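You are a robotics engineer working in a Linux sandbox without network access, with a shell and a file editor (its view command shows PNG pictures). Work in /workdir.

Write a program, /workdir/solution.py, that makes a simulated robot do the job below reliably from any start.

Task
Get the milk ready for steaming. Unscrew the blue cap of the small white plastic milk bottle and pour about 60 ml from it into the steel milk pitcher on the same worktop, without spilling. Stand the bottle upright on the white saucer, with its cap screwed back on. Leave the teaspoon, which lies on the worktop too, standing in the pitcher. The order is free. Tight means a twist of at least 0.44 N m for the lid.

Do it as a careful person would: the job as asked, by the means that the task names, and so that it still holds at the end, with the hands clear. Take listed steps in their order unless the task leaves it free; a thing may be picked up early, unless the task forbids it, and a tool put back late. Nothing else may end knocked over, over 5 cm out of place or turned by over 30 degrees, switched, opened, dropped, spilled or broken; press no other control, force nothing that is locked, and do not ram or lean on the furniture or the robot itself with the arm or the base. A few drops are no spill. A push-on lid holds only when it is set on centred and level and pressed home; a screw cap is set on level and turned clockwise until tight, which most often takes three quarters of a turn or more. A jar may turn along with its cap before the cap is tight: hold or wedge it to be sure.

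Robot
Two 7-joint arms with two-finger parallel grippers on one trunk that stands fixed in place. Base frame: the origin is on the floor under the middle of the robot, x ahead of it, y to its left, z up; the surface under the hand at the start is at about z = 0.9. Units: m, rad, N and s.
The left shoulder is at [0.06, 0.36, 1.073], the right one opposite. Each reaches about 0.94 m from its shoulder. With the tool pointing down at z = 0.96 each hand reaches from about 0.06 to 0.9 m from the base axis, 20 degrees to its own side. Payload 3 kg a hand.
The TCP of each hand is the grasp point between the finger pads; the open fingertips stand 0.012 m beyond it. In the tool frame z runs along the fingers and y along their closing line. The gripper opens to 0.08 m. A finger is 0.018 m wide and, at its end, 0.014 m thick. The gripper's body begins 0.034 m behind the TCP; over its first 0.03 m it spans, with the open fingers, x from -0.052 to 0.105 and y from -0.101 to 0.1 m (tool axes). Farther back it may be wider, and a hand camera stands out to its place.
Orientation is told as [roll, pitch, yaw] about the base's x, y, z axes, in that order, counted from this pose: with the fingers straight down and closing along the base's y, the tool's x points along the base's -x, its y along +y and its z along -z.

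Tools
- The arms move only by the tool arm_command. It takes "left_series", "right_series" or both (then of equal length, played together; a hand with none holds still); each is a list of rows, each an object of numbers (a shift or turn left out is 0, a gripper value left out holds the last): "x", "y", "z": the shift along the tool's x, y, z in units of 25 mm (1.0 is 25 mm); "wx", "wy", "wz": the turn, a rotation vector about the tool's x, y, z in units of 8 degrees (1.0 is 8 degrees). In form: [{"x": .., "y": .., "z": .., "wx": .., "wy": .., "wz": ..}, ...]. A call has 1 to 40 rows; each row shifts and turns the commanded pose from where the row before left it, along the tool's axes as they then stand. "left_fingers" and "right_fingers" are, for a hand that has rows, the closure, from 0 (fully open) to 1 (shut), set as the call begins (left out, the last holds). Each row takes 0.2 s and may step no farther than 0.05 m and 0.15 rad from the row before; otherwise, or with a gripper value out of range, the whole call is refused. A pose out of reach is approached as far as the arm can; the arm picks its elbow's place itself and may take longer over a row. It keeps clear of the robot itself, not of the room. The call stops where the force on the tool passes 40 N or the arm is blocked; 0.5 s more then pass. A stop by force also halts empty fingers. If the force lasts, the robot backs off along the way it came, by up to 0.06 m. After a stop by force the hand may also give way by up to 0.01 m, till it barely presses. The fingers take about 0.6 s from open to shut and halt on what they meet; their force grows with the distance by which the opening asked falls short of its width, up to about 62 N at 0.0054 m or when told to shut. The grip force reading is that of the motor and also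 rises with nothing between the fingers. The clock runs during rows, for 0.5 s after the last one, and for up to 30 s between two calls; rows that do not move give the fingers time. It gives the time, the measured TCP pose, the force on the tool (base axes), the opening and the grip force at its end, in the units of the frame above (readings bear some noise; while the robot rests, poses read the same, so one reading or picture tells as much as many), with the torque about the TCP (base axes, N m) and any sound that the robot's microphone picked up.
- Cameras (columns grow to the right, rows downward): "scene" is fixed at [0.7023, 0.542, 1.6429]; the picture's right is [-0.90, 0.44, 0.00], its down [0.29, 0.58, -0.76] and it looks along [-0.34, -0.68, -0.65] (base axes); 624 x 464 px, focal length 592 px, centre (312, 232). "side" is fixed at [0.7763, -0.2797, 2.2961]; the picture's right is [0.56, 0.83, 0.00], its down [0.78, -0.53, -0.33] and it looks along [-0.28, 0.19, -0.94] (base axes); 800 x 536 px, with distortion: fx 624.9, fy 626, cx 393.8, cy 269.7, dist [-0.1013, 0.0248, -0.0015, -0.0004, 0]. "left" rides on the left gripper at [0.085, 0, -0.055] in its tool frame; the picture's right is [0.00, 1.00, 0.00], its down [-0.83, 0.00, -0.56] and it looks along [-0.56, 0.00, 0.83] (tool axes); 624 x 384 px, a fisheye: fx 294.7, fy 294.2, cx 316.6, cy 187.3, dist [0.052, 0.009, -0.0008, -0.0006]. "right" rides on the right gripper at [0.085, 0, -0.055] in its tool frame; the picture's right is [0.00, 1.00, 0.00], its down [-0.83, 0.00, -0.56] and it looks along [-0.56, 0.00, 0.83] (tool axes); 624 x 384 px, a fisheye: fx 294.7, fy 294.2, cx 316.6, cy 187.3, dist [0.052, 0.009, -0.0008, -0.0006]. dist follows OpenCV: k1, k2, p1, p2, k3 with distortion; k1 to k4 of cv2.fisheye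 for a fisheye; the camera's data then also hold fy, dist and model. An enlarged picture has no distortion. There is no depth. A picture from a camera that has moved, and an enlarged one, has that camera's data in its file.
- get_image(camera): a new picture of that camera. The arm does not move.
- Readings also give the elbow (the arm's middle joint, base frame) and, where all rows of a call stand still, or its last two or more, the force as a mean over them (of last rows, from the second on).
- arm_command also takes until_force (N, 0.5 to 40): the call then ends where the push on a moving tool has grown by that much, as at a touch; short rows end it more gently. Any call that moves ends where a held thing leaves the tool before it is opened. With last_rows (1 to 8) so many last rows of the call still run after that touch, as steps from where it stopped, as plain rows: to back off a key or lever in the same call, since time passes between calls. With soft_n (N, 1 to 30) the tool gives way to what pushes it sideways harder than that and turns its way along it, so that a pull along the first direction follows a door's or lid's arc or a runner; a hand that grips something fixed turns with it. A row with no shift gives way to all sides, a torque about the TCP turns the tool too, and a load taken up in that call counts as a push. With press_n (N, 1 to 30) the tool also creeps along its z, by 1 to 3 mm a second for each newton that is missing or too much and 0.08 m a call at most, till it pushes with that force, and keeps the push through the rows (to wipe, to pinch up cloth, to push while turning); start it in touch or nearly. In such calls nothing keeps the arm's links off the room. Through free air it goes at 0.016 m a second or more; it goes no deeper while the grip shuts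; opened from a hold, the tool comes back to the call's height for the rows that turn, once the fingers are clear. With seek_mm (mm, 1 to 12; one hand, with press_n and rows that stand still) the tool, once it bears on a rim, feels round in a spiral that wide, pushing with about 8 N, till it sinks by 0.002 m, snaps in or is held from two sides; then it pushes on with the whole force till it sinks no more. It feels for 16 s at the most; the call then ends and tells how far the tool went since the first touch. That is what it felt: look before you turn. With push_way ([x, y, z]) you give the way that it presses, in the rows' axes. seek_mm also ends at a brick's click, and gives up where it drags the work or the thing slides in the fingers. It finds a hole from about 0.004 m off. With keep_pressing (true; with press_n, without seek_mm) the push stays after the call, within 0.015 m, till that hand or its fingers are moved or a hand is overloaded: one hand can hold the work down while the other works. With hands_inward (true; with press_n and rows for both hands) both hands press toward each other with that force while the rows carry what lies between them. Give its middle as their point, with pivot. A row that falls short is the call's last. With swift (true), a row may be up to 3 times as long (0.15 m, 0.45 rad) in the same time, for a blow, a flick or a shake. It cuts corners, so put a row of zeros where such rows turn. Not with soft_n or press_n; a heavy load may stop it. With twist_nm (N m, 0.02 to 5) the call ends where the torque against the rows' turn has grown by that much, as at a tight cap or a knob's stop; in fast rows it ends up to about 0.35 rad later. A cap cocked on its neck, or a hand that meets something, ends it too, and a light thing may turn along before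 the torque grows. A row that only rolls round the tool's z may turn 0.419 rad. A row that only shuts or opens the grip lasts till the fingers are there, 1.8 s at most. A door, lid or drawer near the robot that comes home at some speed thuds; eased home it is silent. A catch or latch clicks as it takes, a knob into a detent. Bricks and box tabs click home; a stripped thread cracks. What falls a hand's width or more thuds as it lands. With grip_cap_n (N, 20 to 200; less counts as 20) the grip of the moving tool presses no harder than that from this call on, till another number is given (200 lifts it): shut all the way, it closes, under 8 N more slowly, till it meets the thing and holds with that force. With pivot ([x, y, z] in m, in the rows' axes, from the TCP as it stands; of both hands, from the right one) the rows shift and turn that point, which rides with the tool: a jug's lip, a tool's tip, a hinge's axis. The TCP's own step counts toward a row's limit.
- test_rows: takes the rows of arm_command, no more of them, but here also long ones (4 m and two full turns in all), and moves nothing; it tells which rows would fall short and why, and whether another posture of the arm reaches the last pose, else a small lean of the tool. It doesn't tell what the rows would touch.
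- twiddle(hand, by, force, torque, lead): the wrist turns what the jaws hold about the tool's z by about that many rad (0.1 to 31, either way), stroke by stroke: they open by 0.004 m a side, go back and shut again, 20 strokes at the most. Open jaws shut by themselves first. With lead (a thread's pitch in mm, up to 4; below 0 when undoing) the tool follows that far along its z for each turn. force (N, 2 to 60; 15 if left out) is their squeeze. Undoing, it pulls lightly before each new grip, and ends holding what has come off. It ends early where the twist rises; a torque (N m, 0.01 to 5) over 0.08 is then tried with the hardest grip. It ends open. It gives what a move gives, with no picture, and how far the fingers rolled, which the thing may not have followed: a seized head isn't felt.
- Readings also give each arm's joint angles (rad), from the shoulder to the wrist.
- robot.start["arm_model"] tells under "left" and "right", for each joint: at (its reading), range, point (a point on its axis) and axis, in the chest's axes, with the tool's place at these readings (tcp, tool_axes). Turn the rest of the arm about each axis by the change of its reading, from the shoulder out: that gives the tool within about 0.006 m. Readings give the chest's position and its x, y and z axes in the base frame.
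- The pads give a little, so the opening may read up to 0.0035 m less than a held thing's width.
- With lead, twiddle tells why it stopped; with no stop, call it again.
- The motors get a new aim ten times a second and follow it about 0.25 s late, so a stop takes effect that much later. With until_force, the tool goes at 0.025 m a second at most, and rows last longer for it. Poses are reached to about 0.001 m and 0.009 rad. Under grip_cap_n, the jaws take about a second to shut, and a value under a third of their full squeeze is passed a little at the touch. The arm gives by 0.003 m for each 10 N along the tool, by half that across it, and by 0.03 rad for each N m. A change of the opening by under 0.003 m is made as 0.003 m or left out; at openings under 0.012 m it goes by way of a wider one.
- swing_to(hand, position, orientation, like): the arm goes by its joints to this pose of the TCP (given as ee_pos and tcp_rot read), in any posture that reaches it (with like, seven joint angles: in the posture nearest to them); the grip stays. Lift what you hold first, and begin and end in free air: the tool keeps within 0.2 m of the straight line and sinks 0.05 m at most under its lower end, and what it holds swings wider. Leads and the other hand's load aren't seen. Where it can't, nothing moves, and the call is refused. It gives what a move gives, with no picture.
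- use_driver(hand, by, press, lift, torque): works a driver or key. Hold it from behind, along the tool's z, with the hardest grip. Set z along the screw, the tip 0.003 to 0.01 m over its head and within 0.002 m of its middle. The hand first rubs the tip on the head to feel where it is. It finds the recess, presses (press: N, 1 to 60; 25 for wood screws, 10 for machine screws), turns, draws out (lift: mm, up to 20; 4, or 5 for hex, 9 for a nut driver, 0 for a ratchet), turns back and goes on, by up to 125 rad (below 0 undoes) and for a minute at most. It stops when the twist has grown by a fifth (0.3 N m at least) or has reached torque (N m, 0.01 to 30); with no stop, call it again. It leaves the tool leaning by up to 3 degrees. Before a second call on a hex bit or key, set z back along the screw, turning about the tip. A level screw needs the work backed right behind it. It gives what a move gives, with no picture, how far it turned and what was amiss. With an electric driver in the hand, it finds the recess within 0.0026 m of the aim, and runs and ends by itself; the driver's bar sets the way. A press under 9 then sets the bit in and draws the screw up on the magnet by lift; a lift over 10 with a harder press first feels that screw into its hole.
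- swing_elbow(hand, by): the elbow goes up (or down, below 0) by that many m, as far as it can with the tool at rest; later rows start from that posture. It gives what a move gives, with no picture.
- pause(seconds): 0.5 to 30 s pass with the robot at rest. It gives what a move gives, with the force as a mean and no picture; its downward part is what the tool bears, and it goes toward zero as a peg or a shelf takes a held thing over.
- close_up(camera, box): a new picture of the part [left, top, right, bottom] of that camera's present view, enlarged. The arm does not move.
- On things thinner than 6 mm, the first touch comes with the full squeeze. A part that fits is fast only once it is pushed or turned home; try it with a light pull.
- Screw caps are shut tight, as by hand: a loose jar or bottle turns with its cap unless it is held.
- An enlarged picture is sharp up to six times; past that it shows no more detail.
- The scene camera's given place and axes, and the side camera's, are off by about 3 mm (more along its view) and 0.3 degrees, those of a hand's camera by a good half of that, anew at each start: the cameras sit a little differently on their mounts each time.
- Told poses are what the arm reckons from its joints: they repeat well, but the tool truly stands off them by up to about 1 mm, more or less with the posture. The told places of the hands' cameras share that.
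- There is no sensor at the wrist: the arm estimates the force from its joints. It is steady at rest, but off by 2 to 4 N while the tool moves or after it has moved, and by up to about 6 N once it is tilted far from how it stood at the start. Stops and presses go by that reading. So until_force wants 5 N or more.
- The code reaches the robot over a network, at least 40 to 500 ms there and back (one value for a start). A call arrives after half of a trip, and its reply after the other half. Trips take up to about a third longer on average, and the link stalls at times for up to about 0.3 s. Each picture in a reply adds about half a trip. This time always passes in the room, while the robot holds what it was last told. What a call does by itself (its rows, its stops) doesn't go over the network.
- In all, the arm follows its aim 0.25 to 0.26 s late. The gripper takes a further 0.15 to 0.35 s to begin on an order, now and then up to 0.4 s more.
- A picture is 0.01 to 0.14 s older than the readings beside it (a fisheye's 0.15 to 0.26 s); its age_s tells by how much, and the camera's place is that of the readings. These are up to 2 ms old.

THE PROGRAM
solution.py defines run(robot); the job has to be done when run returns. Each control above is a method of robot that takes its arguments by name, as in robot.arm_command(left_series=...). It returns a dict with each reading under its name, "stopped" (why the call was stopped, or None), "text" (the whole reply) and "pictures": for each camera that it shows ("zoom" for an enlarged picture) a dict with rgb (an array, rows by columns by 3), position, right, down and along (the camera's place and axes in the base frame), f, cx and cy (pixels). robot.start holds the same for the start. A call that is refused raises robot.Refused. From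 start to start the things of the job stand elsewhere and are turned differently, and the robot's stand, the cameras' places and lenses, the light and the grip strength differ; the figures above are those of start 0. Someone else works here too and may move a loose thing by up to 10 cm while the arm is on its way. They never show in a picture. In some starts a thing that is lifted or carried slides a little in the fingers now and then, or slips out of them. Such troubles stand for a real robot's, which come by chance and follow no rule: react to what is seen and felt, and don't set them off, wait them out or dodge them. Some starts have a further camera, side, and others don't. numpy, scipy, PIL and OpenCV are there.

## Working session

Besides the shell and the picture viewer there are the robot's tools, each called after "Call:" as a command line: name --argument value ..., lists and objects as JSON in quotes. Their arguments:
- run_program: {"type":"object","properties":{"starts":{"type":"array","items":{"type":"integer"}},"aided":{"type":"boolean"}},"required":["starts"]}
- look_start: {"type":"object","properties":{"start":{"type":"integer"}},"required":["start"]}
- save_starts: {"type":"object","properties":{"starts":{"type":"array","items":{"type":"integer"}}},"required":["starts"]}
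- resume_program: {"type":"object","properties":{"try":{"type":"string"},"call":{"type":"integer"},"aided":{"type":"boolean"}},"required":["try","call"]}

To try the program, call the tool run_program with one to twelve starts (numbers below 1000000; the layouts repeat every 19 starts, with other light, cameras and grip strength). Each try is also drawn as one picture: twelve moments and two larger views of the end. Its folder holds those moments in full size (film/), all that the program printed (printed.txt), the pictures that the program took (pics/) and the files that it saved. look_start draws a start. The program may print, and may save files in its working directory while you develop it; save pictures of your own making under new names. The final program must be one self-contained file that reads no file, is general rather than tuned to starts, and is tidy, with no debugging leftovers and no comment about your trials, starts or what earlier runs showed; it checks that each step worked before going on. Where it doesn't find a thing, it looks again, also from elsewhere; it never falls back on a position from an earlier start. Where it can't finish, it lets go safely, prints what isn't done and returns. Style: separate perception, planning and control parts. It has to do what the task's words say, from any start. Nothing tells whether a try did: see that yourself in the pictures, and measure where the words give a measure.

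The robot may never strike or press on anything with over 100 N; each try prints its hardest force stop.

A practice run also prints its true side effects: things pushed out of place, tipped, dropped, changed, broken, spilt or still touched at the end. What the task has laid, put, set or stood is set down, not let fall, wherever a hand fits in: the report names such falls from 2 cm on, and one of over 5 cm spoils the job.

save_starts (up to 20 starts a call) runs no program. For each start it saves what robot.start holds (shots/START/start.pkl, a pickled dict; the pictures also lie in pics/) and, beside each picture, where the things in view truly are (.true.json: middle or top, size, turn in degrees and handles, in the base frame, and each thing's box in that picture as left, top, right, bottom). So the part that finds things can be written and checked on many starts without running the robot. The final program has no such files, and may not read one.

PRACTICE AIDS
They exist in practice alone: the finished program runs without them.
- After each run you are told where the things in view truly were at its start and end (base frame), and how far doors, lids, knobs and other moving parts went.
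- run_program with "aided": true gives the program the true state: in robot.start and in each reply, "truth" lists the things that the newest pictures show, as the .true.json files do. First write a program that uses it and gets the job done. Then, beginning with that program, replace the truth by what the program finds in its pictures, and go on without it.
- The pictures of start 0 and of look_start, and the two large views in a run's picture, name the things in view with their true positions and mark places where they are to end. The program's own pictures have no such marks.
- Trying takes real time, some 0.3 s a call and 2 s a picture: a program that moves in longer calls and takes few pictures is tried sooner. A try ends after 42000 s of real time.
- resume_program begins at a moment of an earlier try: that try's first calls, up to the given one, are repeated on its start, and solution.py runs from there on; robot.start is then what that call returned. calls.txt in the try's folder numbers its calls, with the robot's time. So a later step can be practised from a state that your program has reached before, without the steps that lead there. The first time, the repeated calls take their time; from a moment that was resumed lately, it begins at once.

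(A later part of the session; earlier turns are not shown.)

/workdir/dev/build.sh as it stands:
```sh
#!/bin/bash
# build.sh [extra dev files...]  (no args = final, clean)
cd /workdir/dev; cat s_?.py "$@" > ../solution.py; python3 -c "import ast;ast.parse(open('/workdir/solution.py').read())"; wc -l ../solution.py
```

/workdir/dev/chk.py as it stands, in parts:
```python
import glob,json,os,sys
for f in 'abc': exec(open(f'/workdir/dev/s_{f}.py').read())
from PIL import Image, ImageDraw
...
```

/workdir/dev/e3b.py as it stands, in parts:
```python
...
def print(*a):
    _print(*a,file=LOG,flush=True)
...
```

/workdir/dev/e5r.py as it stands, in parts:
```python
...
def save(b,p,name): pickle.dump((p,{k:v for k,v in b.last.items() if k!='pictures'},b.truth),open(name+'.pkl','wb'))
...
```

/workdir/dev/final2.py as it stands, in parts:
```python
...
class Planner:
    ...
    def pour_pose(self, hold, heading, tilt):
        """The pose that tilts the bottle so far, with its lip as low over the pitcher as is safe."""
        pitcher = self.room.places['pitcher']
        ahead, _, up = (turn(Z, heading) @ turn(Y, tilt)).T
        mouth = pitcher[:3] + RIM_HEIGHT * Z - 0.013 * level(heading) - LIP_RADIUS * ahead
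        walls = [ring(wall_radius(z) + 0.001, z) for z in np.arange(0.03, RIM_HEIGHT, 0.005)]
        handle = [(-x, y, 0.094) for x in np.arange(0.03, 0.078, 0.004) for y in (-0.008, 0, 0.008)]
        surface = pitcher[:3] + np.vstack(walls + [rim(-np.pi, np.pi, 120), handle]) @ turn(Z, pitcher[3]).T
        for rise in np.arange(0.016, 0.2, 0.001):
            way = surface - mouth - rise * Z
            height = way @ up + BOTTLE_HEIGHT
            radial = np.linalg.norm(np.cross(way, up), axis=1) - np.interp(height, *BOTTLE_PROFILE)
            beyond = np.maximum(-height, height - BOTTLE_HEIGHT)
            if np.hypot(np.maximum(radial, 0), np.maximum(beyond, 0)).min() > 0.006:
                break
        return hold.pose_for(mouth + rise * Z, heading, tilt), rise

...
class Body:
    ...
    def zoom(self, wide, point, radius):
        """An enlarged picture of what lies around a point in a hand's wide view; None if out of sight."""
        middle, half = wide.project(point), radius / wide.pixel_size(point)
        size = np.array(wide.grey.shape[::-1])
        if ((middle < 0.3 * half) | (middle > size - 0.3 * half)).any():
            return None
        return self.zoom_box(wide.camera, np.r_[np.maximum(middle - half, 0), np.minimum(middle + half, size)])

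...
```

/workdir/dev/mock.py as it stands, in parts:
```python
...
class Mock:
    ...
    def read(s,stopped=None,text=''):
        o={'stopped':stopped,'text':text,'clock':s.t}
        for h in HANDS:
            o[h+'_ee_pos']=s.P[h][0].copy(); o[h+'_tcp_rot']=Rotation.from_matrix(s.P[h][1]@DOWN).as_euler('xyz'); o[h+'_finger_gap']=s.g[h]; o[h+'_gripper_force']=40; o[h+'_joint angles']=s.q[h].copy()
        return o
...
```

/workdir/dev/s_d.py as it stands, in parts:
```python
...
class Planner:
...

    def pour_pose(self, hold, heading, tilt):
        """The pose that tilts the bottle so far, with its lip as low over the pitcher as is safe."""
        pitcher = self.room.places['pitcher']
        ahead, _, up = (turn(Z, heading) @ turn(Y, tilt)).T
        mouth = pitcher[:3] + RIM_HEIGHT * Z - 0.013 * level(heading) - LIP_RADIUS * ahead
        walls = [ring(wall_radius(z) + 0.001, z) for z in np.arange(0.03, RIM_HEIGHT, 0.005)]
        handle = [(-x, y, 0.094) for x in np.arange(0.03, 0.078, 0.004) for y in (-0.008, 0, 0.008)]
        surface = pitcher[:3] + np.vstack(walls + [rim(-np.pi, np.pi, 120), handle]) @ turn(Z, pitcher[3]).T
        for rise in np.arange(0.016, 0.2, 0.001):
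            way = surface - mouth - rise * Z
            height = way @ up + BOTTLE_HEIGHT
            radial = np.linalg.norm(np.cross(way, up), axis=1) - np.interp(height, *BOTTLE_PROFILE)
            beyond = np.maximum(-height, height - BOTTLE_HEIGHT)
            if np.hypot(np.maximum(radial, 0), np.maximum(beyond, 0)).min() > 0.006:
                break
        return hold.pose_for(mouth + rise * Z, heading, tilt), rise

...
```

View /workdir/dev/out/c.png

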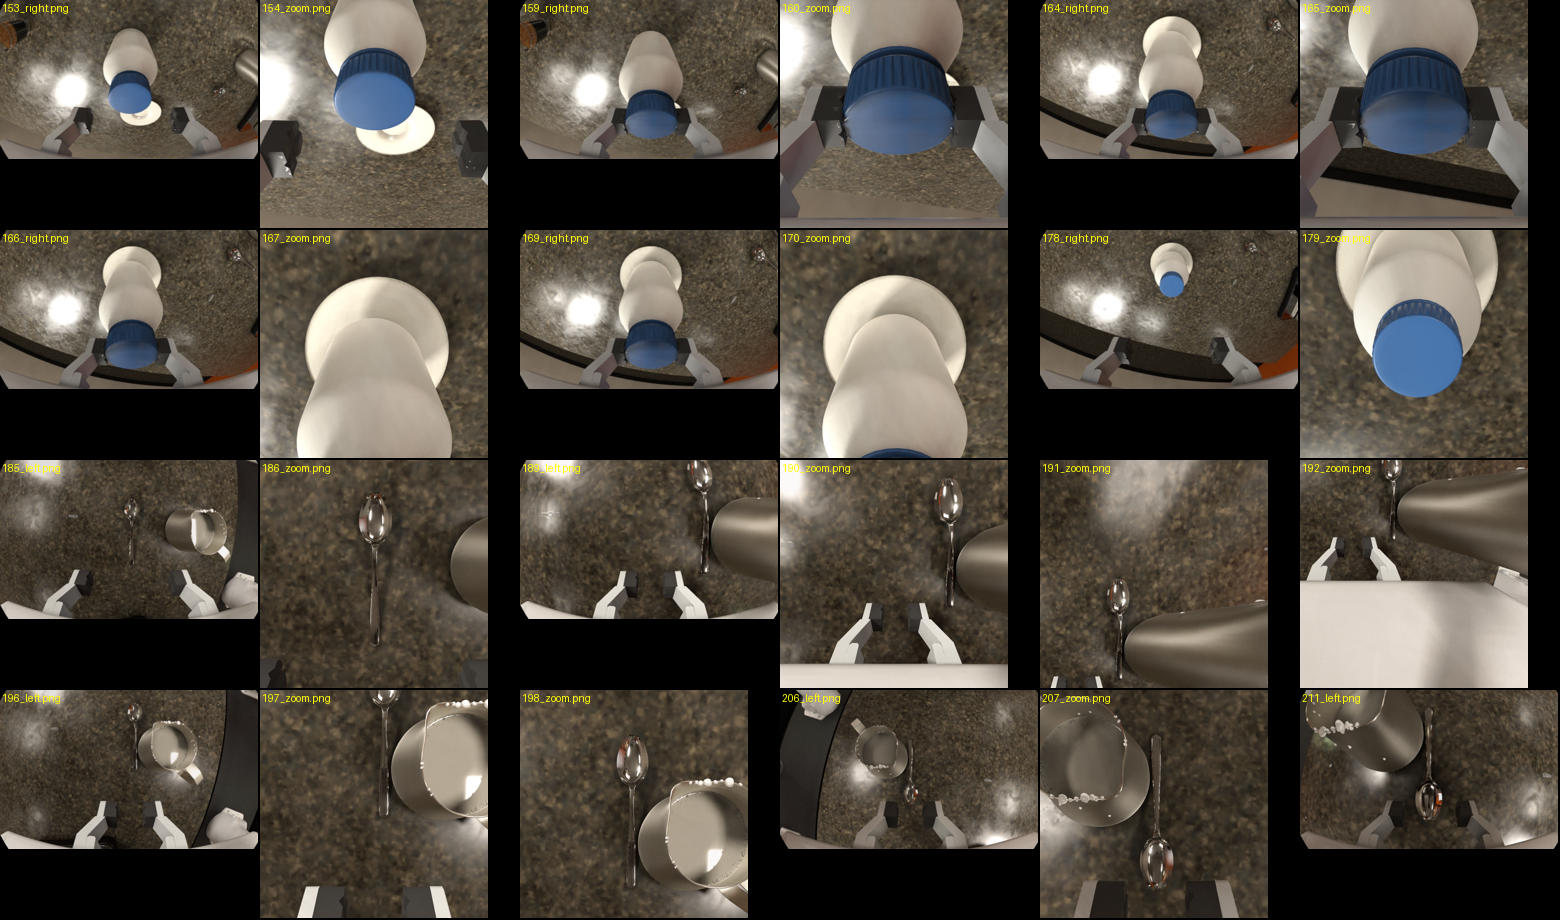

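View /workdir/dev/out/a.png

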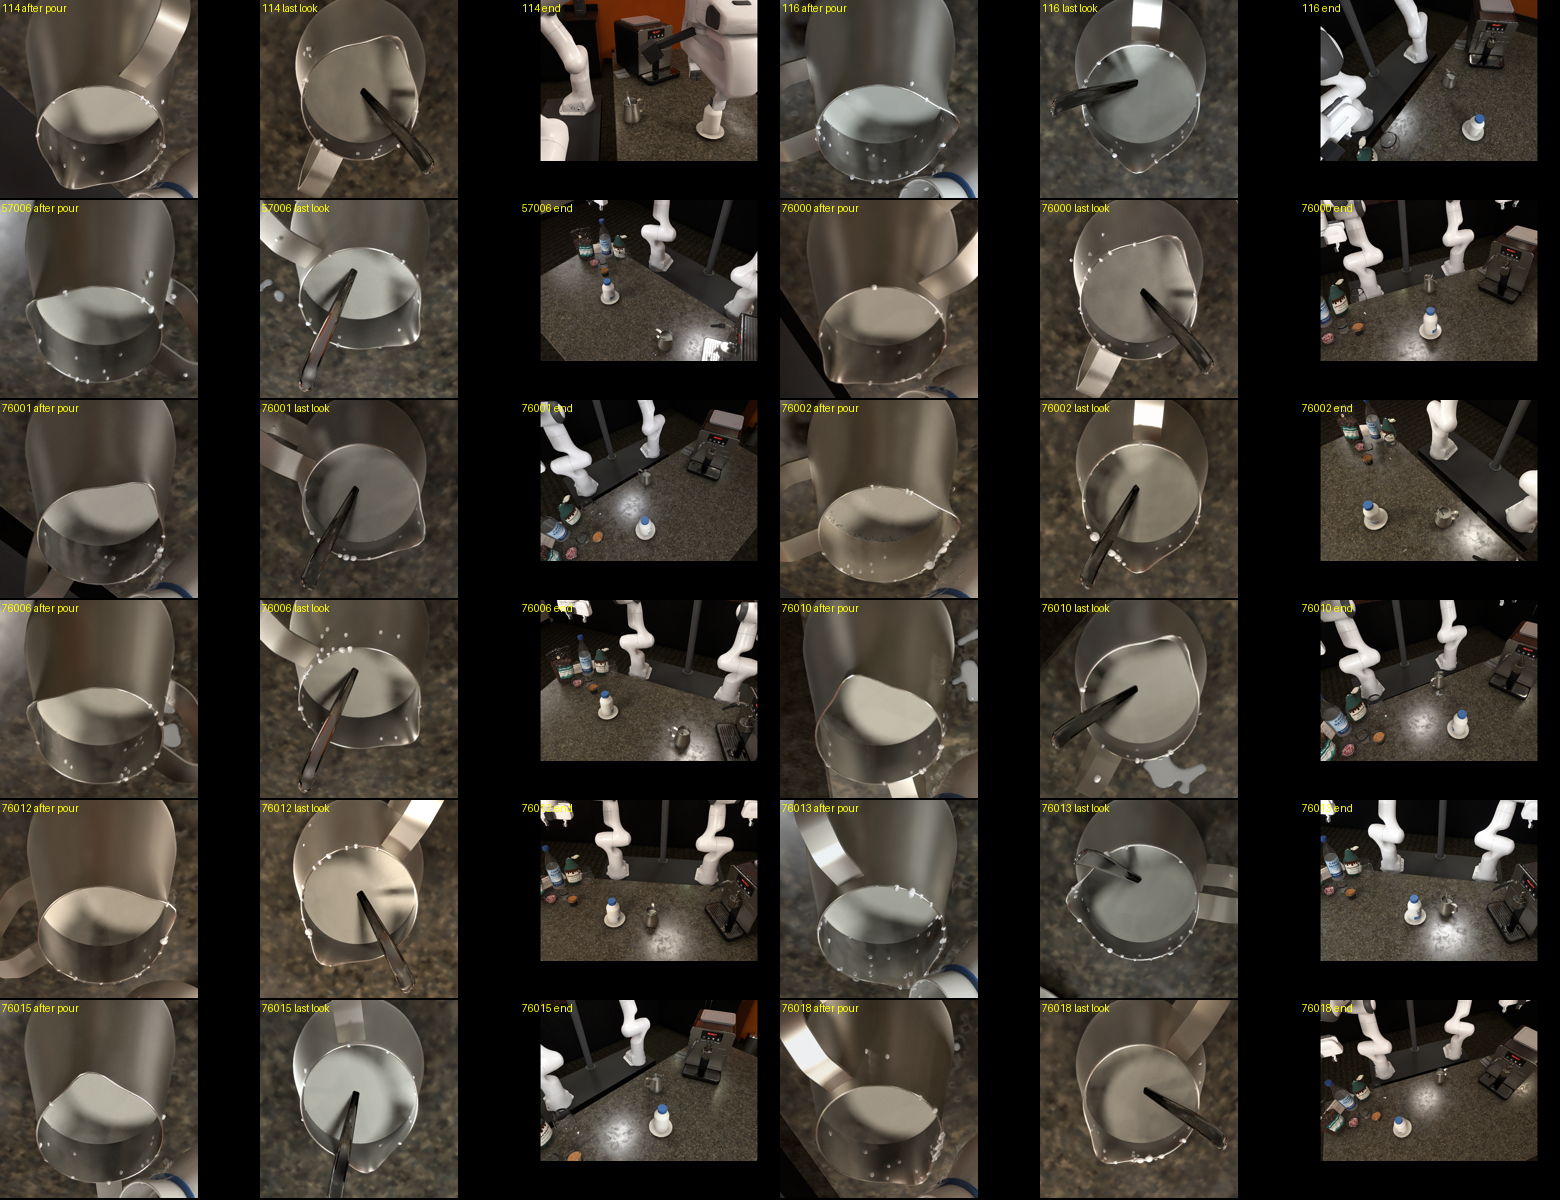

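```bash
cd /workdir/dev && cat > sq.py <<'EOF'
import glob,sys
from PIL import Image, ImageDraw
names=sys.argv[1:]; sheet=Image.new('RGB',(6*265,len(names)*265))
for r,k in enumerate(names):
    k,first=k.split(':'); fs=sorted(glob.glob(f'/workdir/runs/{k}/pics/*.png')); runs=[[]]
    for f in fs:
        if f.endswith('zoom.png'): runs[-1].append(f)
        else: runs.append([])
    seq=max(runs,key=len)
    for n,f in enumerate(seq[int(first):int(first)+6]):
        im=Image.open(f).convert('RGB').resize((263,263)); ImageDraw.Draw(im).text((2,2),f'{k[9:]} {n+int(first)}',fill='yellow'); sheet.paste(im,(n*265,r*265))
sheet.save('out/c.png')
EOF
python3 sq.py 033_start76010:2 033_start76006:3 033_start76002:2 033_start57006:8; sed -n 403,425p s_d.py
```

```text
    def pours(self, hold, joints):
        """Ways to pour, from one side of the pitcher after another, that leave room for the left hand to watch."""
        pitcher = self.room.places['pitcher']
        for swing in np.radians(np.arange(10, 121, 10)):
            heading = self.facing('right', pitcher) + swing
            poses, rises = zip(*[self.pour_pose(hold, heading, tilt) for tilt in np.radians([20, 40, 60, 85])])
            entry = hold.pose_for(at_height(hold.place(poses[0])[1], MEETING[2] - 0.02), heading, 0.15)
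            stretch = max(self.arms['right'].stretch(pose) for pose in poses)
            cost = abs(swing - 1.0) + 200 * rises[2] + 20 * max(0, stretch - 0.55)
            pour = Option('right', [entry, *poses], cost, gap=0.072, ignore=['spoon'], height=entry[2], heading=heading)
            swept = self.swept(pour, joints, hold)
            pour.cost += max(7, min([np.inf] + [self.rough_cost(each, swept) for each in self.lookouts(pour, hold)]))
            yield pour

    # ---- the spoon

    def spoon_grasps(self, spoon, kind):
        """Pinches of a spoon that lies at this place."""
        for hand, along, *angles in itertools.product(HANDS, *PINCHES[kind]):
            flip, pitch, roll = np.radians(angles)
            gap = 0.046 if along > 0.03 else 0.022
            grasp = pose_at(np.zeros(3), spoon[3] + flip, pitch, roll)
            corners = itertools.product((-0.009, 0.009), (-gap / 2 - 0.014, gap / 2 + 0.014), [0.012])
```

View /workdir/dev/out/c.png

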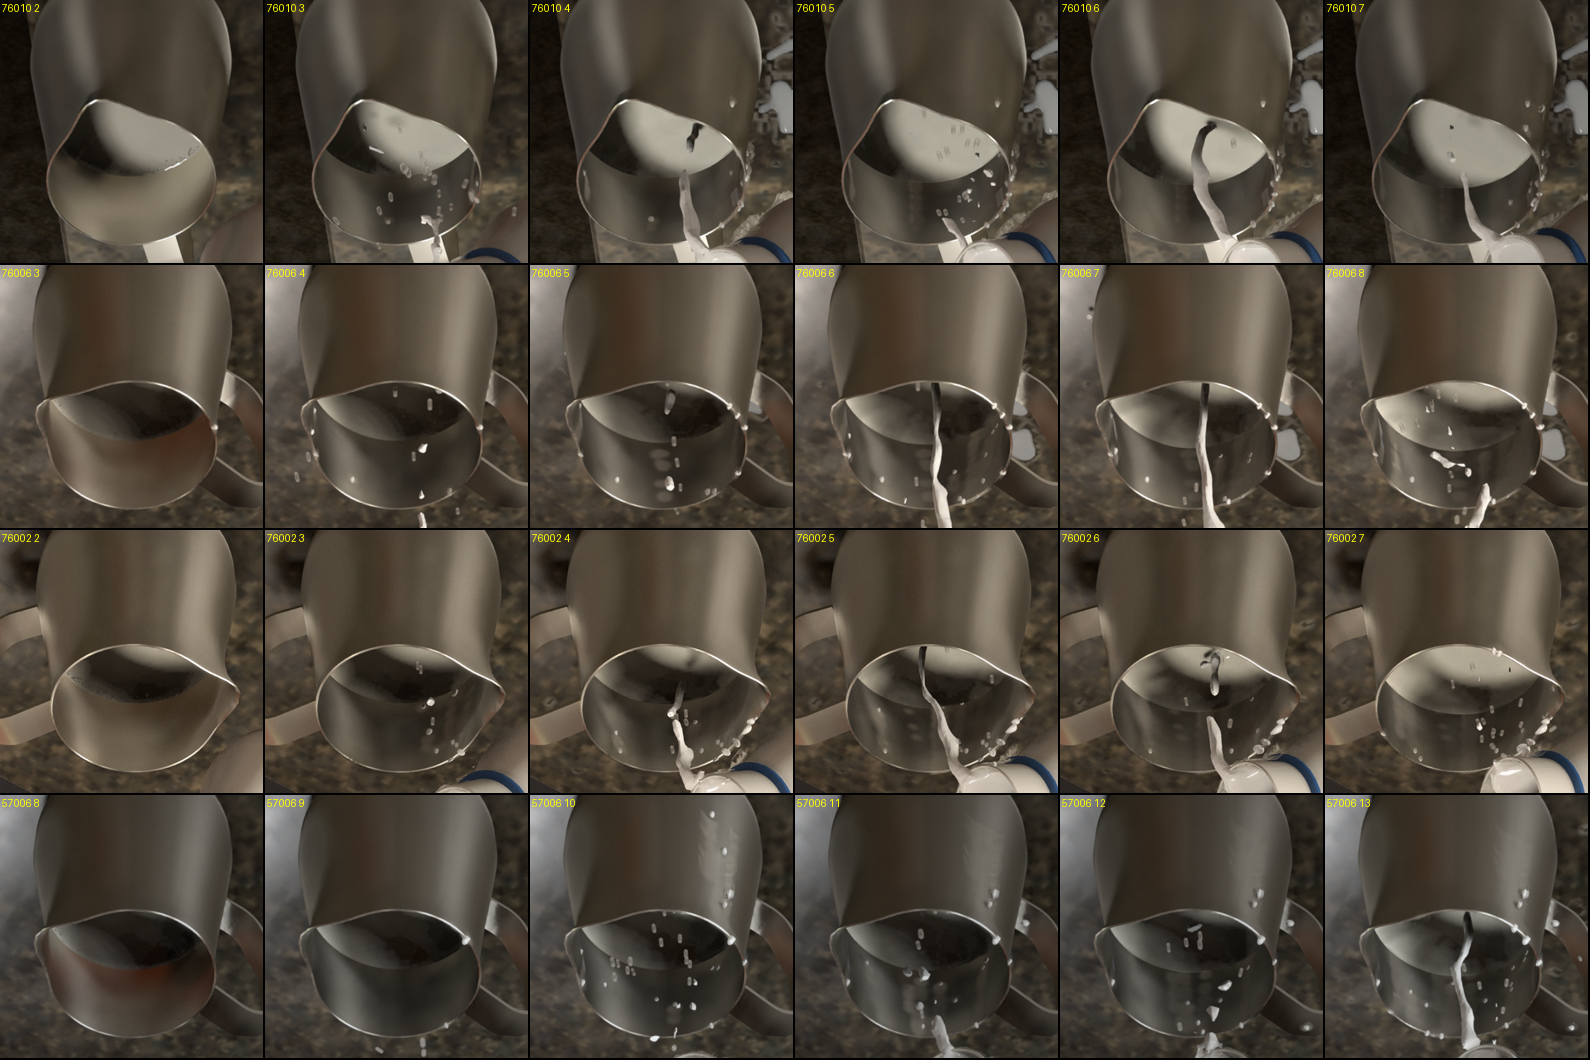

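```bash
cd /workdir/dev && cat > pud.py <<'EOF'
import glob,sys
from PIL import Image, ImageDraw
ds=[d for p in sys.argv[1:] for d in sorted(glob.glob(f'/workdir/runs/{p}*'))]; C=9 if len(ds)>24 else 6; W=1590//C
sheet=Image.new('RGB',(C*W,-(-len(ds)//C)*W))
for n,d in enumerate(ds):
    f=sorted(glob.glob(d+'/pics/*zoom.png'))[-2]
    im=Image.open(f).convert('RGB'); im.thumbnail((W-2,W-2)); ImageDraw.Draw(im).text((2,2),d[14:].replace('start',''),fill='yellow'); sheet.paste(im,(n%C*W,n//C*W))
sheet.save('out/c.png')
EOF
python3 pud.py 021_ 023_ 026_ 027_ 033_; python3 - <<'EOF'
for f in 'abcd': exec(open(f'/workdir/dev/s_{f}.py').read())
import inspect,types
src=open('/workdir/dev/s_d.py').read(); i=src.index('    def pour_pose'); j=src.index('    def pours')
for off in (0.013,0.008,0.005,0.002):
    ns=dict(globals()); exec('class P:\n'+src[i:j].replace('0.013',str(off)),ns)
    for name,yaw in (('handle aside',np.pi/2),('handle under bottle',0.0)):
        p=ns['P'](); p.room=types.SimpleNamespace(places={'pitcher':np.array([.5,0,.9,yaw])}); h=types.SimpleNamespace(pose_for=lambda *a:0)
        print(off,name,[round(p.pour_pose(h,0.0,np.radians(t))[1]*1e3) for t in (45,50,55,60,65,70,75,80)])
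EOF
```

```text
0.013 handle aside [51, 43, 34, 27, 22, 18, 16, 16]
0.013 handle under bottle [92, 80, 70, 60, 52, 45, 39, 33]
0.008 handle aside [57, 50, 43, 36, 30, 25, 20, 17]
0.008 handle under bottle [97, 84, 73, 63, 55, 47, 40, 34]
0.005 handle aside [60, 54, 46, 40, 34, 28, 24, 20]
0.005 handle under bottle [100, 87, 75, 65, 56, 48, 41, 34]
0.002 handle aside [63, 56, 50, 43, 37, 31, 26, 22]
0.002 handle under bottle [103, 89, 77, 67, 58, 49, 42, 35]
```

View /workdir/dev/out/c.png

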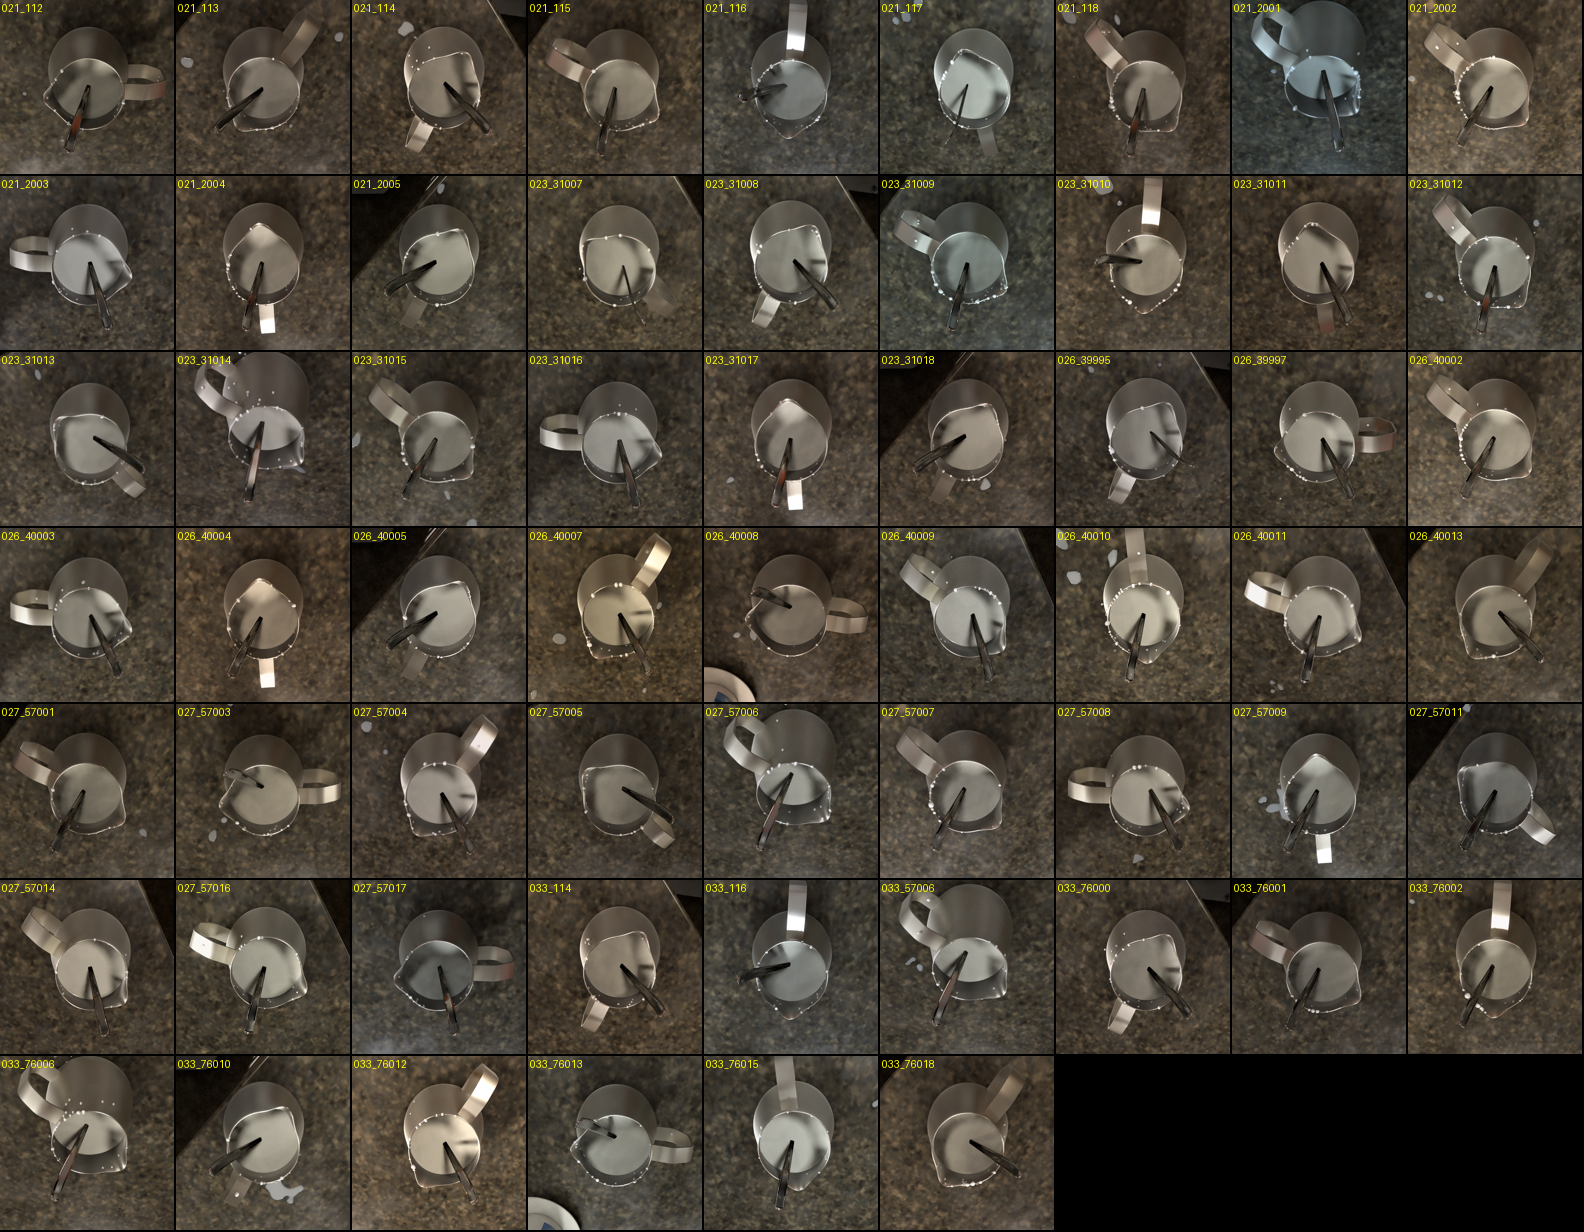

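```bash
cd /workdir/dev && sed -i 's/RIM_HEIGHT \* Z - 0.013 \* level(heading)/RIM_HEIGHT * Z - 0.007 * level(heading)/' s_d.py && ./build.sh && diff ../solution.py final2.py
```

```text
1872 ../solution.py
981c981
<         mouth = pitcher[:3] + RIM_HEIGHT * Z - 0.007 * level(heading) - LIP_RADIUS * ahead
---
>         mouth = pitcher[:3] + RIM_HEIGHT * Z - 0.013 * level(heading) - LIP_RADIUS * ahead
```

Call:
run_program --starts '[76010,57009,76006,40010,31010,76002]'

```text
start 76010: the program ran to its end; ended at 386 s after 187 calls; force stops 0; side effects: none; picture: runs/034_start76010/film.png
truly, at the start (base frame, m): milk bottle middle [0.421, -0.175, 0.976], turned 50.0 degrees; milk pitcher middle [0.352, 0.053, 0.948], turned 105.0 degrees; saucer middle [0.696, -0.012, 0.909], turned 88.0 degrees; teaspoon middle [0.573, 0.096, 0.907], turned 62.0 degrees; syrup cap middle [0.403, -0.569, 1.202], turned 130.0 degrees; steam wand middle [0.521, 0.425, 1.104], turned to 42.0 degrees (shut 0.0, open 65.0); lid middle [0.421, -0.175, 1.048], turned 50.0 degrees; stemmed glass middle [0.405, -0.365, 0.981], turned 90.0 degrees; shot glass middle [0.561, -0.409, 0.934], turned 20.0 degrees; power button middle [0.545, 0.505, 1.164], slid to -0.0 (shut 0.0, open 0.002); shot glass middle [0.513, -0.48, 0.934], turned 130.0 degrees; syrup bottle middle [0.403, -0.569, 1.054], turned 130.0 degrees; chocolate syrup bottle middle [0.357, -0.473, 1.003], turned 116.0 degrees; espresso button middle [0.571, 0.517, 1.164], slid to -0.0 (shut 0.0, open 0.002); steam dial middle [0.587, 0.515, 1.123], turned to 0.0 degrees (shut 0.0, open -60.0); long coffee button middle [0.596, 0.529, 1.164], slid to -0.0 (shut 0.0, open 0.002)
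truly, at the end (base frame, m): milk bottle middle [0.696, -0.012, 0.987], turned 22.0 degrees; milk pitcher middle [0.352, 0.053, 0.948], turned 105.0 degrees; saucer middle [0.696, -0.012, 0.909], turned 88.0 degrees; teaspoon middle [0.341, 0.06, 0.967], turned 54.0 degrees; syrup cap middle [0.403, -0.569, 1.202], turned 130.0 degrees; power button middle [0.545, 0.505, 1.164], slid to -0.0 (shut 0.0, open 0.002); chocolate syrup lid middle [0.338, -0.434, 1.104], turned to 163.0 degrees (shut 0.0, open 165.0); espresso button middle [0.571, 0.517, 1.164], slid to -0.0 (shut 0.0, open 0.002); hopper lid middle [0.51, 0.706, 1.222], turned 25.0 degrees; long coffee button middle [0.596, 0.529, 1.164], slid to -0.0 (shut 0.0, open 0.002); steam wand middle [0.521, 0.425, 1.104], turned to 42.0 degrees (shut 0.0, open 65.0); rinse button middle [0.621, 0.541, 1.164], slid to -0.0 (shut 0.0, open 0.002); steam dial middle [0.587, 0.515, 1.123], turned to 0.0 degrees (shut 0.0, open -60.0); syrup bottle middle [0.403, -0.569, 1.054], turned 130.0 degrees; chocolate syrup bottle middle [0.357, -0.473, 1.003], turned 116.0 degrees; coffee bean bag middle [0.527, -0.665, 1.002]
truly, parts that move: steam wand turns from 0 (shut) to 65 (open) degrees: 42 at the start, 42 to 42 on the way, 42 at the end; power button slides from 0 (shut) to 2 (open) mm: -0 at the start, -0 to -0 on the way, -0 at the end; espresso button slides from 0 (shut) to 2 (open) mm: -0 at the start, -0 to -0 on the way, -0 at the end; steam dial turns from 0 (shut) to -60 (open) degrees: 0 at the start, 0 to 0 on the way, 0 at the end; long coffee button slides from 0 (shut) to 2 (open) mm: -0 at the start, -0 to -0 on the way, -0 at the end; chocolate syrup lid turns from 0 (shut) to 165 (open)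 degrees: 163 at the start, 163 to 163 on the way, 163 at the end; rinse button slides from 0 (shut) to 2 (open) mm: -0 at the start, -0 to -0 on the way, -0 at the end; top island drawer slides from 0 (shut) to 420 (open) mm: 0 at the start, 0 to 0 on the way, 0 at the end
Trouble: the pitcher is not where it was

start 57009: the program ran to its end; ended at 437 s after 195 calls; force stops 0; side effects: none; picture: runs/034_start57009/film.png
truly, at the start (base frame, m): milk bottle middle [0.466, -0.132, 0.976], turned -86.0 degrees; milk pitcher middle [0.532, 0.04, 0.948], turned 150.0 degrees; saucer middle [0.735, -0.116, 0.909], turned 135.0 degrees; teaspoon middle [0.699, 0.195, 0.907], turned -150.0 degrees; lid middle [0.466, -0.132, 1.048], turned -86.0 degrees; steam wand middle [0.521, 0.425, 1.104], turned to 42.0 degrees (shut 0.0, open 65.0); power button middle [0.545, 0.505, 1.164], slid to -0.0 (shut 0.0, open 0.002); espresso button middle [0.571, 0.517, 1.164], slid to -0.0 (shut 0.0, open 0.002); long coffee button middle [0.596, 0.529, 1.164], slid to -0.0 (shut 0.0, open 0.002); chocolate syrup lid middle [0.338, -0.434, 1.104], turned to 163.0 degrees (shut 0.0, open 165.0); steam dial middle [0.587, 0.515, 1.123], turned to 0.0 degrees (shut 0.0, open -60.0); rinse button middle [0.621, 0.541, 1.164], slid to -0.0 (shut 0.0, open 0.002); stemmed glass middle [0.405, -0.365, 0.981], turned 90.0 degrees; syrup cap middle [0.403, -0.569, 1.202], turned 130.0 degrees; shot glass middle [0.561, -0.409, 0.934], turned 20.0 degrees; shot glass middle [0.513, -0.48, 0.934], turned 130.0 degrees
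truly, at the end (base frame, m): milk bottle middle [0.735, -0.116, 0.987], turned -151.0 degrees; milk pitcher middle [0.532, 0.04, 0.948], turned 150.0 degrees; saucer middle [0.735, -0.116, 0.909], turned 135.0 degrees; teaspoon middle [0.52, 0.039, 0.967], turned 104.0 degrees; syrup cap middle [0.403, -0.569, 1.202], turned 130.0 degrees; power button middle [0.545, 0.505, 1.164], slid to -0.0 (shut 0.0, open 0.002); chocolate syrup lid middle [0.338, -0.434, 1.104], turned to 163.0 degrees (shut 0.0, open 165.0); espresso button middle [0.571, 0.517, 1.164], slid to -0.0 (shut 0.0, open 0.002); hopper lid middle [0.51, 0.706, 1.222], turned 25.0 degrees; long coffee button middle [0.596, 0.529, 1.164], slid to -0.0 (shut 0.0, open 0.002); steam wand middle [0.521, 0.425, 1.104], turned to 42.0 degrees (shut 0.0, open 65.0); rinse button middle [0.621, 0.541, 1.164], slid to -0.0 (shut 0.0, open 0.002); steam dial middle [0.587, 0.515, 1.123], turned to 0.0 degrees (shut 0.0, open -60.0); syrup bottle middle [0.403, -0.569, 1.054], turned 130.0 degrees; chocolate syrup bottle middle [0.357, -0.473, 1.003], turned 116.0 degrees; coffee bean bag middle [0.527, -0.665, 1.002]
truly, parts that move: steam wand turns from 0 (shut) to 65 (open) degrees: 42 at the start, 42 to 42 on the way, 42 at the end; power button slides from 0 (shut) to 2 (open) mm: -0 at the start, -0 to -0 on the way, -0 at the end; espresso button slides from 0 (shut) to 2 (open) mm: -0 at the start, -0 to -0 on the way, -0 at the end; long coffee button slides from 0 (shut) to 2 (open) mm: -0 at the start, -0 to -0 on the way, -0 at the end; chocolate syrup lid turns from 0 (shut) to 165 (open) degrees: 163 at the start, 163 to 163 on the way, 163 at the end; steam dial turns from 0 (shut) to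 -60 (open) degrees: 0 at the start, 0 to 0 on the way, 0 at the end; rinse button slides from 0 (shut) to 2 (open) mm: -0 at the start, -0 to -0 on the way, -0 at the end

start 76006: the program ran to its end; ended at 393 s after 193 calls; force stops 0; side effects: none; picture: runs/034_start76006/film.png
truly, at the start (base frame, m): milk bottle middle [0.394, -0.188, 0.976], turned -82.0 degrees; milk pitcher middle [0.634, 0.166, 0.948], turned 93.0 degrees; saucer middle [0.622, -0.284, 0.909], turned -43.0 degrees; teaspoon middle [0.472, 0.037, 0.907], turned -4.0 degrees; lid middle [0.394, -0.188, 1.048], turned -82.0 degrees; syrup cap middle [0.353, -0.619, 1.202], turned 130.0 degrees; chocolate syrup lid middle [0.288, -0.484, 1.104], turned to 163.0 degrees (shut 0.0, open 165.0); steam wand middle [0.471, 0.375, 1.104], turned to 42.0 degrees (shut 0.0, open 65.0); stemmed glass middle [0.355, -0.415, 0.981], turned 90.0 degrees; power button middle [0.495, 0.455, 1.164], slid to -0.0 (shut 0.0, open 0.002); shot glass middle [0.511, -0.459, 0.934], turned 20.0 degrees; espresso button middle [0.521, 0.467, 1.164], slid to -0.0 (shut 0.0, open 0.002); long coffee button middle [0.546, 0.479, 1.164], slid to -0.0 (shut 0.0, open 0.002); steam dial middle [0.537, 0.465, 1.123], turned to 0.0 degrees (shut 0.0, open -60.0); rinse button middle [0.572, 0.49, 1.164], slid to -0.0 (shut 0.0, open 0.002); shot glass middle [0.463, -0.53, 0.934], turned 130.0 degrees
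truly, at the end (base frame, m): milk bottle middle [0.622, -0.284, 0.987], turned -145.0 degrees; milk pitcher middle [0.634, 0.166, 0.948], turned 93.0 degrees; saucer middle [0.622, -0.284, 0.909], turned -43.0 degrees; teaspoon middle [0.644, 0.181, 0.968], turned -176.0 degrees; syrup cap middle [0.353, -0.619, 1.202], turned 130.0 degrees; hopper lid middle [0.46, 0.656, 1.222], turned 25.0 degrees; power button middle [0.495, 0.455, 1.164], slid to -0.0 (shut 0.0, open 0.002); espresso button middle [0.521, 0.467, 1.164], slid to -0.0 (shut 0.0, open 0.002); long coffee button middle [0.546, 0.479, 1.164], slid to -0.0 (shut 0.0, open 0.002); rinse button middle [0.572, 0.49, 1.164], slid to -0.0 (shut 0.0, open 0.002); chocolate syrup lid middle [0.288, -0.484, 1.104], turned to 163.0 degrees (shut 0.0, open 165.0); steam dial middle [0.537, 0.465, 1.123], turned to 0.0 degrees (shut 0.0, open -60.0); steam wand middle [0.471, 0.375, 1.104], turned to 42.0 degrees (shut 0.0, open 65.0); coffee machine middle [0.478, 0.593, 1.063], turned 25.0 degrees; syrup bottle middle [0.353, -0.619, 1.054], turned 130.0 degrees; chocolate syrup bottle middle [0.307, -0.523, 1.003], turned 116.0 degrees
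truly, parts that move: chocolate syrup lid turns from 0 (shut) to 165 (open) degrees: 163 at the start, 163 to 163 on the way, 163 at the end; steam wand turns from 0 (shut) to 65 (open) degrees: 42 at the start, 42 to 42 on the way, 42 at the end; power button slides from 0 (shut) to 2 (open) mm: -0 at the start, -0 to -0 on the way, -0 at the end; espresso button slides from 0 (shut) to 2 (open) mm: -0 at the start, -0 to -0 on the way, -0 at the end; long coffee button slides from 0 (shut) to 2 (open) mm: -0 at the start, -0 to -0 on the way, -0 at the end; steam dial turns from 0 (shut) to -60 (open) degrees: 0 at the start, 0 to 0 on the way, 0 at the end; rinse button slides from 0 (shut) to 2 (open) mm: -0 at the start, -0 to -0 on the way, -0 at the end

start 40010: the program ran to its end; ended at 494 s after 228 calls; force stops 0; side effects: none; picture: runs/034_start40010/film.png
truly, at the start (base frame, m): milk bottle middle [0.613, -0.058, 0.976], turned -8.0 degrees; milk pitcher middle [0.516, 0.103, 0.948], turned 52.0 degrees; saucer middle [0.74, -0.07, 0.909], turned -103.0 degrees; teaspoon middle [0.78, 0.141, 0.907], turned 167.0 degrees; lid middle [0.613, -0.058, 1.048], turned -8.0 degrees; steam wand middle [0.571, 0.375, 1.104], turned to 42.0 degrees (shut 0.0, open 65.0); power button middle [0.595, 0.455, 1.164], slid to -0.0 (shut 0.0, open 0.002); espresso button middle [0.621, 0.467, 1.164], slid to -0.0 (shut 0.0, open 0.002); long coffee button middle [0.646, 0.479, 1.164], slid to -0.0 (shut 0.0, open 0.002); steam dial middle [0.637, 0.465, 1.123], turned to 0.0 degrees (shut 0.0, open -60.0); rinse button middle [0.672, 0.49, 1.164], slid to -0.0 (shut 0.0, open 0.002); chocolate syrup lid middle [0.388, -0.484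, 1.104], turned to 163.0 degrees (shut 0.0, open 165.0); stemmed glass middle [0.455, -0.415, 0.981], turned 90.0 degrees
truly, at the end (base frame, m): milk bottle middle [0.74, -0.07, 0.987], turned -81.0 degrees; milk pitcher middle [0.516, 0.103, 0.948], turned 52.0 degrees; saucer middle [0.74, -0.07, 0.909], turned -103.0 degrees; teaspoon middle [0.537, 0.121, 0.968], turned -155.0 degrees; syrup cap middle [0.453, -0.619, 1.202], turned 130.0 degrees; chocolate syrup lid middle [0.388, -0.484, 1.104], turned to 163.0 degrees (shut 0.0, open 165.0); hopper lid middle [0.56, 0.656, 1.222], turned 25.0 degrees; power button middle [0.595, 0.455, 1.164], slid to -0.0 (shut 0.0, open 0.002); espresso button middle [0.621, 0.467, 1.164], slid to -0.0 (shut 0.0, open 0.002); long coffee button middle [0.646, 0.479, 1.164], slid to -0.0 (shut 0.0, open 0.002); syrup bottle middle [0.453, -0.619, 1.054], turned 130.0 degrees; steam wand middle [0.571, 0.375, 1.104], turned to 42.0 degrees (shut 0.0, open 65.0); rinse button middle [0.672, 0.49, 1.164], slid to -0.0 (shut 0.0, open 0.002); steam dial middle [0.637, 0.465, 1.123], turned to 0.0 degrees (shut 0.0, open -60.0); chocolate syrup bottle middle [0.407, -0.523, 1.003], turned 116.0 degrees; coffee machine middle [0.578, 0.593, 1.063], turned 25.0 degrees
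truly, parts that move: steam wand turns from 0 (shut) to 65 (open) degrees: 42 at the start, 42 to 42 on the way, 42 at the end; power button slides from 0 (shut) to 2 (open) mm: -0 at the start, -0 to -0 on the way, -0 at the end; espresso button slides from 0 (shut) to 2 (open) mm: -0 at the start, -0 to -0 on the way, -0 at the end; long coffee button slides from 0 (shut) to 2 (open) mm: -0 at the start, -0 to -0 on the way, -0 at the end; steam dial turns from 0 (shut) to -60 (open) degrees: 0 at the start, 0 to 0 on the way, 0 at the end; rinse button slides from 0 (shut) to 2 (open) mm: -0 at the start, -0 to -0 on the way, -0 at the end; chocolate syrup lid turns from 0 (shut) to 165 (open) degrees: 163 at the start, 163 to 163 on the way, 163 at the end

start 31010: the program ran to its end; ended at 467 s after 197 calls; force stops 0; side effects: none; picture: runs/034_start31010/film.png
truly, at the start (base frame, m): milk bottle middle [0.404, -0.239, 0.976], turned 164.0 degrees; milk pitcher middle [0.447, 0.122, 0.948], turned -36.0 degrees; saucer middle [0.719, -0.112, 0.909], turned 5.0 degrees; teaspoon middle [0.568, 0.13, 0.907], turned -85.0 degrees; chocolate syrup lid middle [0.338, -0.484, 1.104], turned to 163.0 degrees (shut 0.0, open 165.0); lid middle [0.404, -0.239, 1.048], turned 164.0 degrees; stemmed glass middle [0.405, -0.415, 0.981], turned 90.0 degrees; steam wand middle [0.521, 0.375, 1.104], turned to 42.0 degrees (shut 0.0, open 65.0); shot glass middle [0.561, -0.459, 0.934], turned 20.0 degrees; chocolate syrup bottle middle [0.357, -0.523, 1.003], turned 116.0 degrees; shot glass middle [0.513, -0.53, 0.934], turned 130.0 degrees; syrup bottle middle [0.403, -0.619, 1.054], turned 130.0 degrees; power button middle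 [0.545, 0.455, 1.164], slid to -0.0 (shut 0.0, open 0.002); espresso button middle [0.571, 0.467, 1.164], slid to -0.0 (shut 0.0, open 0.002); sprinkle dish middle [0.538, -0.612, 0.923], turned 90.0 degrees; long coffee button middle [0.596, 0.479, 1.164], slid to -0.0 (shut 0.0, open 0.002)
truly, at the end (base frame, m): milk bottle middle [0.719, -0.112, 0.987], turned 66.0 degrees; milk pitcher middle [0.447, 0.122, 0.948], turned -36.0 degrees; saucer middle [0.719, -0.112, 0.909], turned 4.0 degrees; teaspoon middle [0.451, 0.104, 0.968], turned 48.0 degrees; syrup cap middle [0.403, -0.619, 1.202], turned 130.0 degrees; chocolate syrup lid middle [0.338, -0.484, 1.104], turned to 163.0 degrees (shut 0.0, open 165.0); steam wand middle [0.521, 0.375, 1.104], turned to 42.0 degrees (shut 0.0, open 65.0); syrup bottle middle [0.403, -0.619, 1.054], turned 130.0 degrees; coffee machine middle [0.528, 0.593, 1.063], turned 25.0 degrees; chocolate syrup bottle middle [0.357, -0.523, 1.003], turned 116.0 degrees; stemmed glass middle [0.405, -0.415, 0.981], turned 90.0 degrees; coffee bean bag middle [0.527, -0.715, 1.002]; water tank middle [0.464, 0.555, 1.0], turned 25.0 degrees
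truly, parts that move: chocolate syrup lid turns from 0 (shut) to 165 (open) degrees: 163 at the start, 163 to 163 on the way, 163 at the end; steam wand turns from 0 (shut) to 65 (open) degrees: 42 at the start, 42 to 42 on the way, 42 at the end; power button slides from 0 (shut) to 2 (open) mm: -0 at the start, -0 to -0 on the way, -0 at the end; espresso button slides from 0 (shut) to 2 (open) mm: -0 at the start, -0 to -0 on the way, -0 at the end; long coffee button slides from 0 (shut) to 2 (open) mm: -0 at the start, -0 to -0 on the way, -0 at the end; steam dial turns from 0 (shut) to -60 (open) degrees: 0 at the start, 0 to 0 on the way, 0 at the end; rinse button slides from 0 (shut) to 2 (open) mm: -0 at the start, -0 to -0 on the way, -0 at the end; top island drawer slides from 0 (shut) to 420 (open) mm: 0 at the start, 0 to 0 on the way, 0 at the end

start 76002: the program ran to its end; ended at 423 s after 188 calls; force stops 0; side effects: none; picture: runs/034_start76002/film.png
truly, at the start (base frame, m): milk bottle middle [0.404, -0.239, 0.976], turned 164.0 degrees; milk pitcher middle [0.447, 0.122, 0.948], turned -36.0 degrees; saucer middle [0.719, -0.112, 0.909], turned 5.0 degrees; teaspoon middle [0.568, 0.13, 0.907], turned -85.0 degrees; lid middle [0.404, -0.239, 1.048], turned 164.0 degrees; steam wand middle [0.521, 0.375, 1.104], turned to 42.0 degrees (shut 0.0, open 65.0); chocolate syrup lid middle [0.338, -0.484, 1.104], turned to 163.0 degrees (shut 0.0, open 165.0); syrup cap middle [0.403, -0.619, 1.202], turned 130.0 degrees; stemmed glass middle [0.405, -0.415, 0.981], turned 90.0 degrees; power button middle [0.545, 0.455, 1.164], slid to -0.0 (shut 0.0, open 0.002); shot glass middle [0.561, -0.459, 0.934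], turned 20.0 degrees; espresso button middle [0.571, 0.467, 1.164], slid to -0.0 (shut 0.0, open 0.002); long coffee button middle [0.596, 0.479, 1.164], slid to -0.0 (shut 0.0, open 0.002); steam dial middle [0.587, 0.465, 1.123], turned to 0.0 degrees (shut 0.0, open -60.0); shot glass middle [0.513, -0.53, 0.934], turned 130.0 degrees; chocolate syrup bottle middle [0.357, -0.523, 1.003], turned 116.0 degrees
truly, at the end (base frame, m): milk bottle middle [0.719, -0.112, 0.987], turned 121.0 degrees; milk pitcher middle [0.447, 0.122, 0.948], turned -36.0 degrees; saucer middle [0.719, -0.112, 0.909], turned 5.0 degrees; teaspoon middle [0.451, 0.104, 0.968], turned 48.0 degrees; syrup cap middle [0.403, -0.619, 1.202], turned 130.0 degrees; hopper lid middle [0.51, 0.656, 1.222], turned 25.0 degrees; chocolate syrup lid middle [0.338, -0.484, 1.104], turned to 163.0 degrees (shut 0.0, open 165.0); power button middle [0.545, 0.455, 1.164], slid to -0.0 (shut 0.0, open 0.002); espresso button middle [0.571, 0.467, 1.164], slid to -0.0 (shut 0.0, open 0.002); long coffee button middle [0.596, 0.479, 1.164], slid to -0.0 (shut 0.0, open 0.002); rinse button middle [0.621, 0.491, 1.164], slid to -0.0 (shut 0.0, open 0.002); steam wand middle [0.521, 0.375, 1.104], turned to 42.0 degrees (shut 0.0, open 65.0); steam dial middle [0.587, 0.465, 1.123], turned to 0.0 degrees (shut 0.0, open -60.0); syrup bottle middle [0.403, -0.619, 1.054], turned 130.0 degrees; coffee machine middle [0.528, 0.593, 1.063], turned 25.0 degrees; chocolate syrup bottle middle [0.357, -0.523, 1.003], turned 116.0 degrees
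truly, parts that move: steam wand turns from 0 (shut) to 65 (open) degrees: 42 at the start, 42 to 42 on the way, 42 at the end; chocolate syrup lid turns from 0 (shut) to 165 (open) degrees: 163 at the start, 163 to 163 on the way, 163 at the end; power button slides from 0 (shut) to 2 (open) mm: -0 at the start, -0 to -0 on the way, -0 at the end; espresso button slides from 0 (shut) to 2 (open) mm: -0 at the start, -0 to -0 on the way, -0 at the end; long coffee button slides from 0 (shut) to 2 (open) mm: -0 at the start, -0 to -0 on the way, -0 at the end; steam dial turns from 0 (shut) to -60 (open) degrees: 0 at the start, 0 to 0 on the way, 0 at the end; rinse button slides from 0 (shut) to 2 (open) mm: -0 at the start, -0 to -0 on the way, -0 at the end
```

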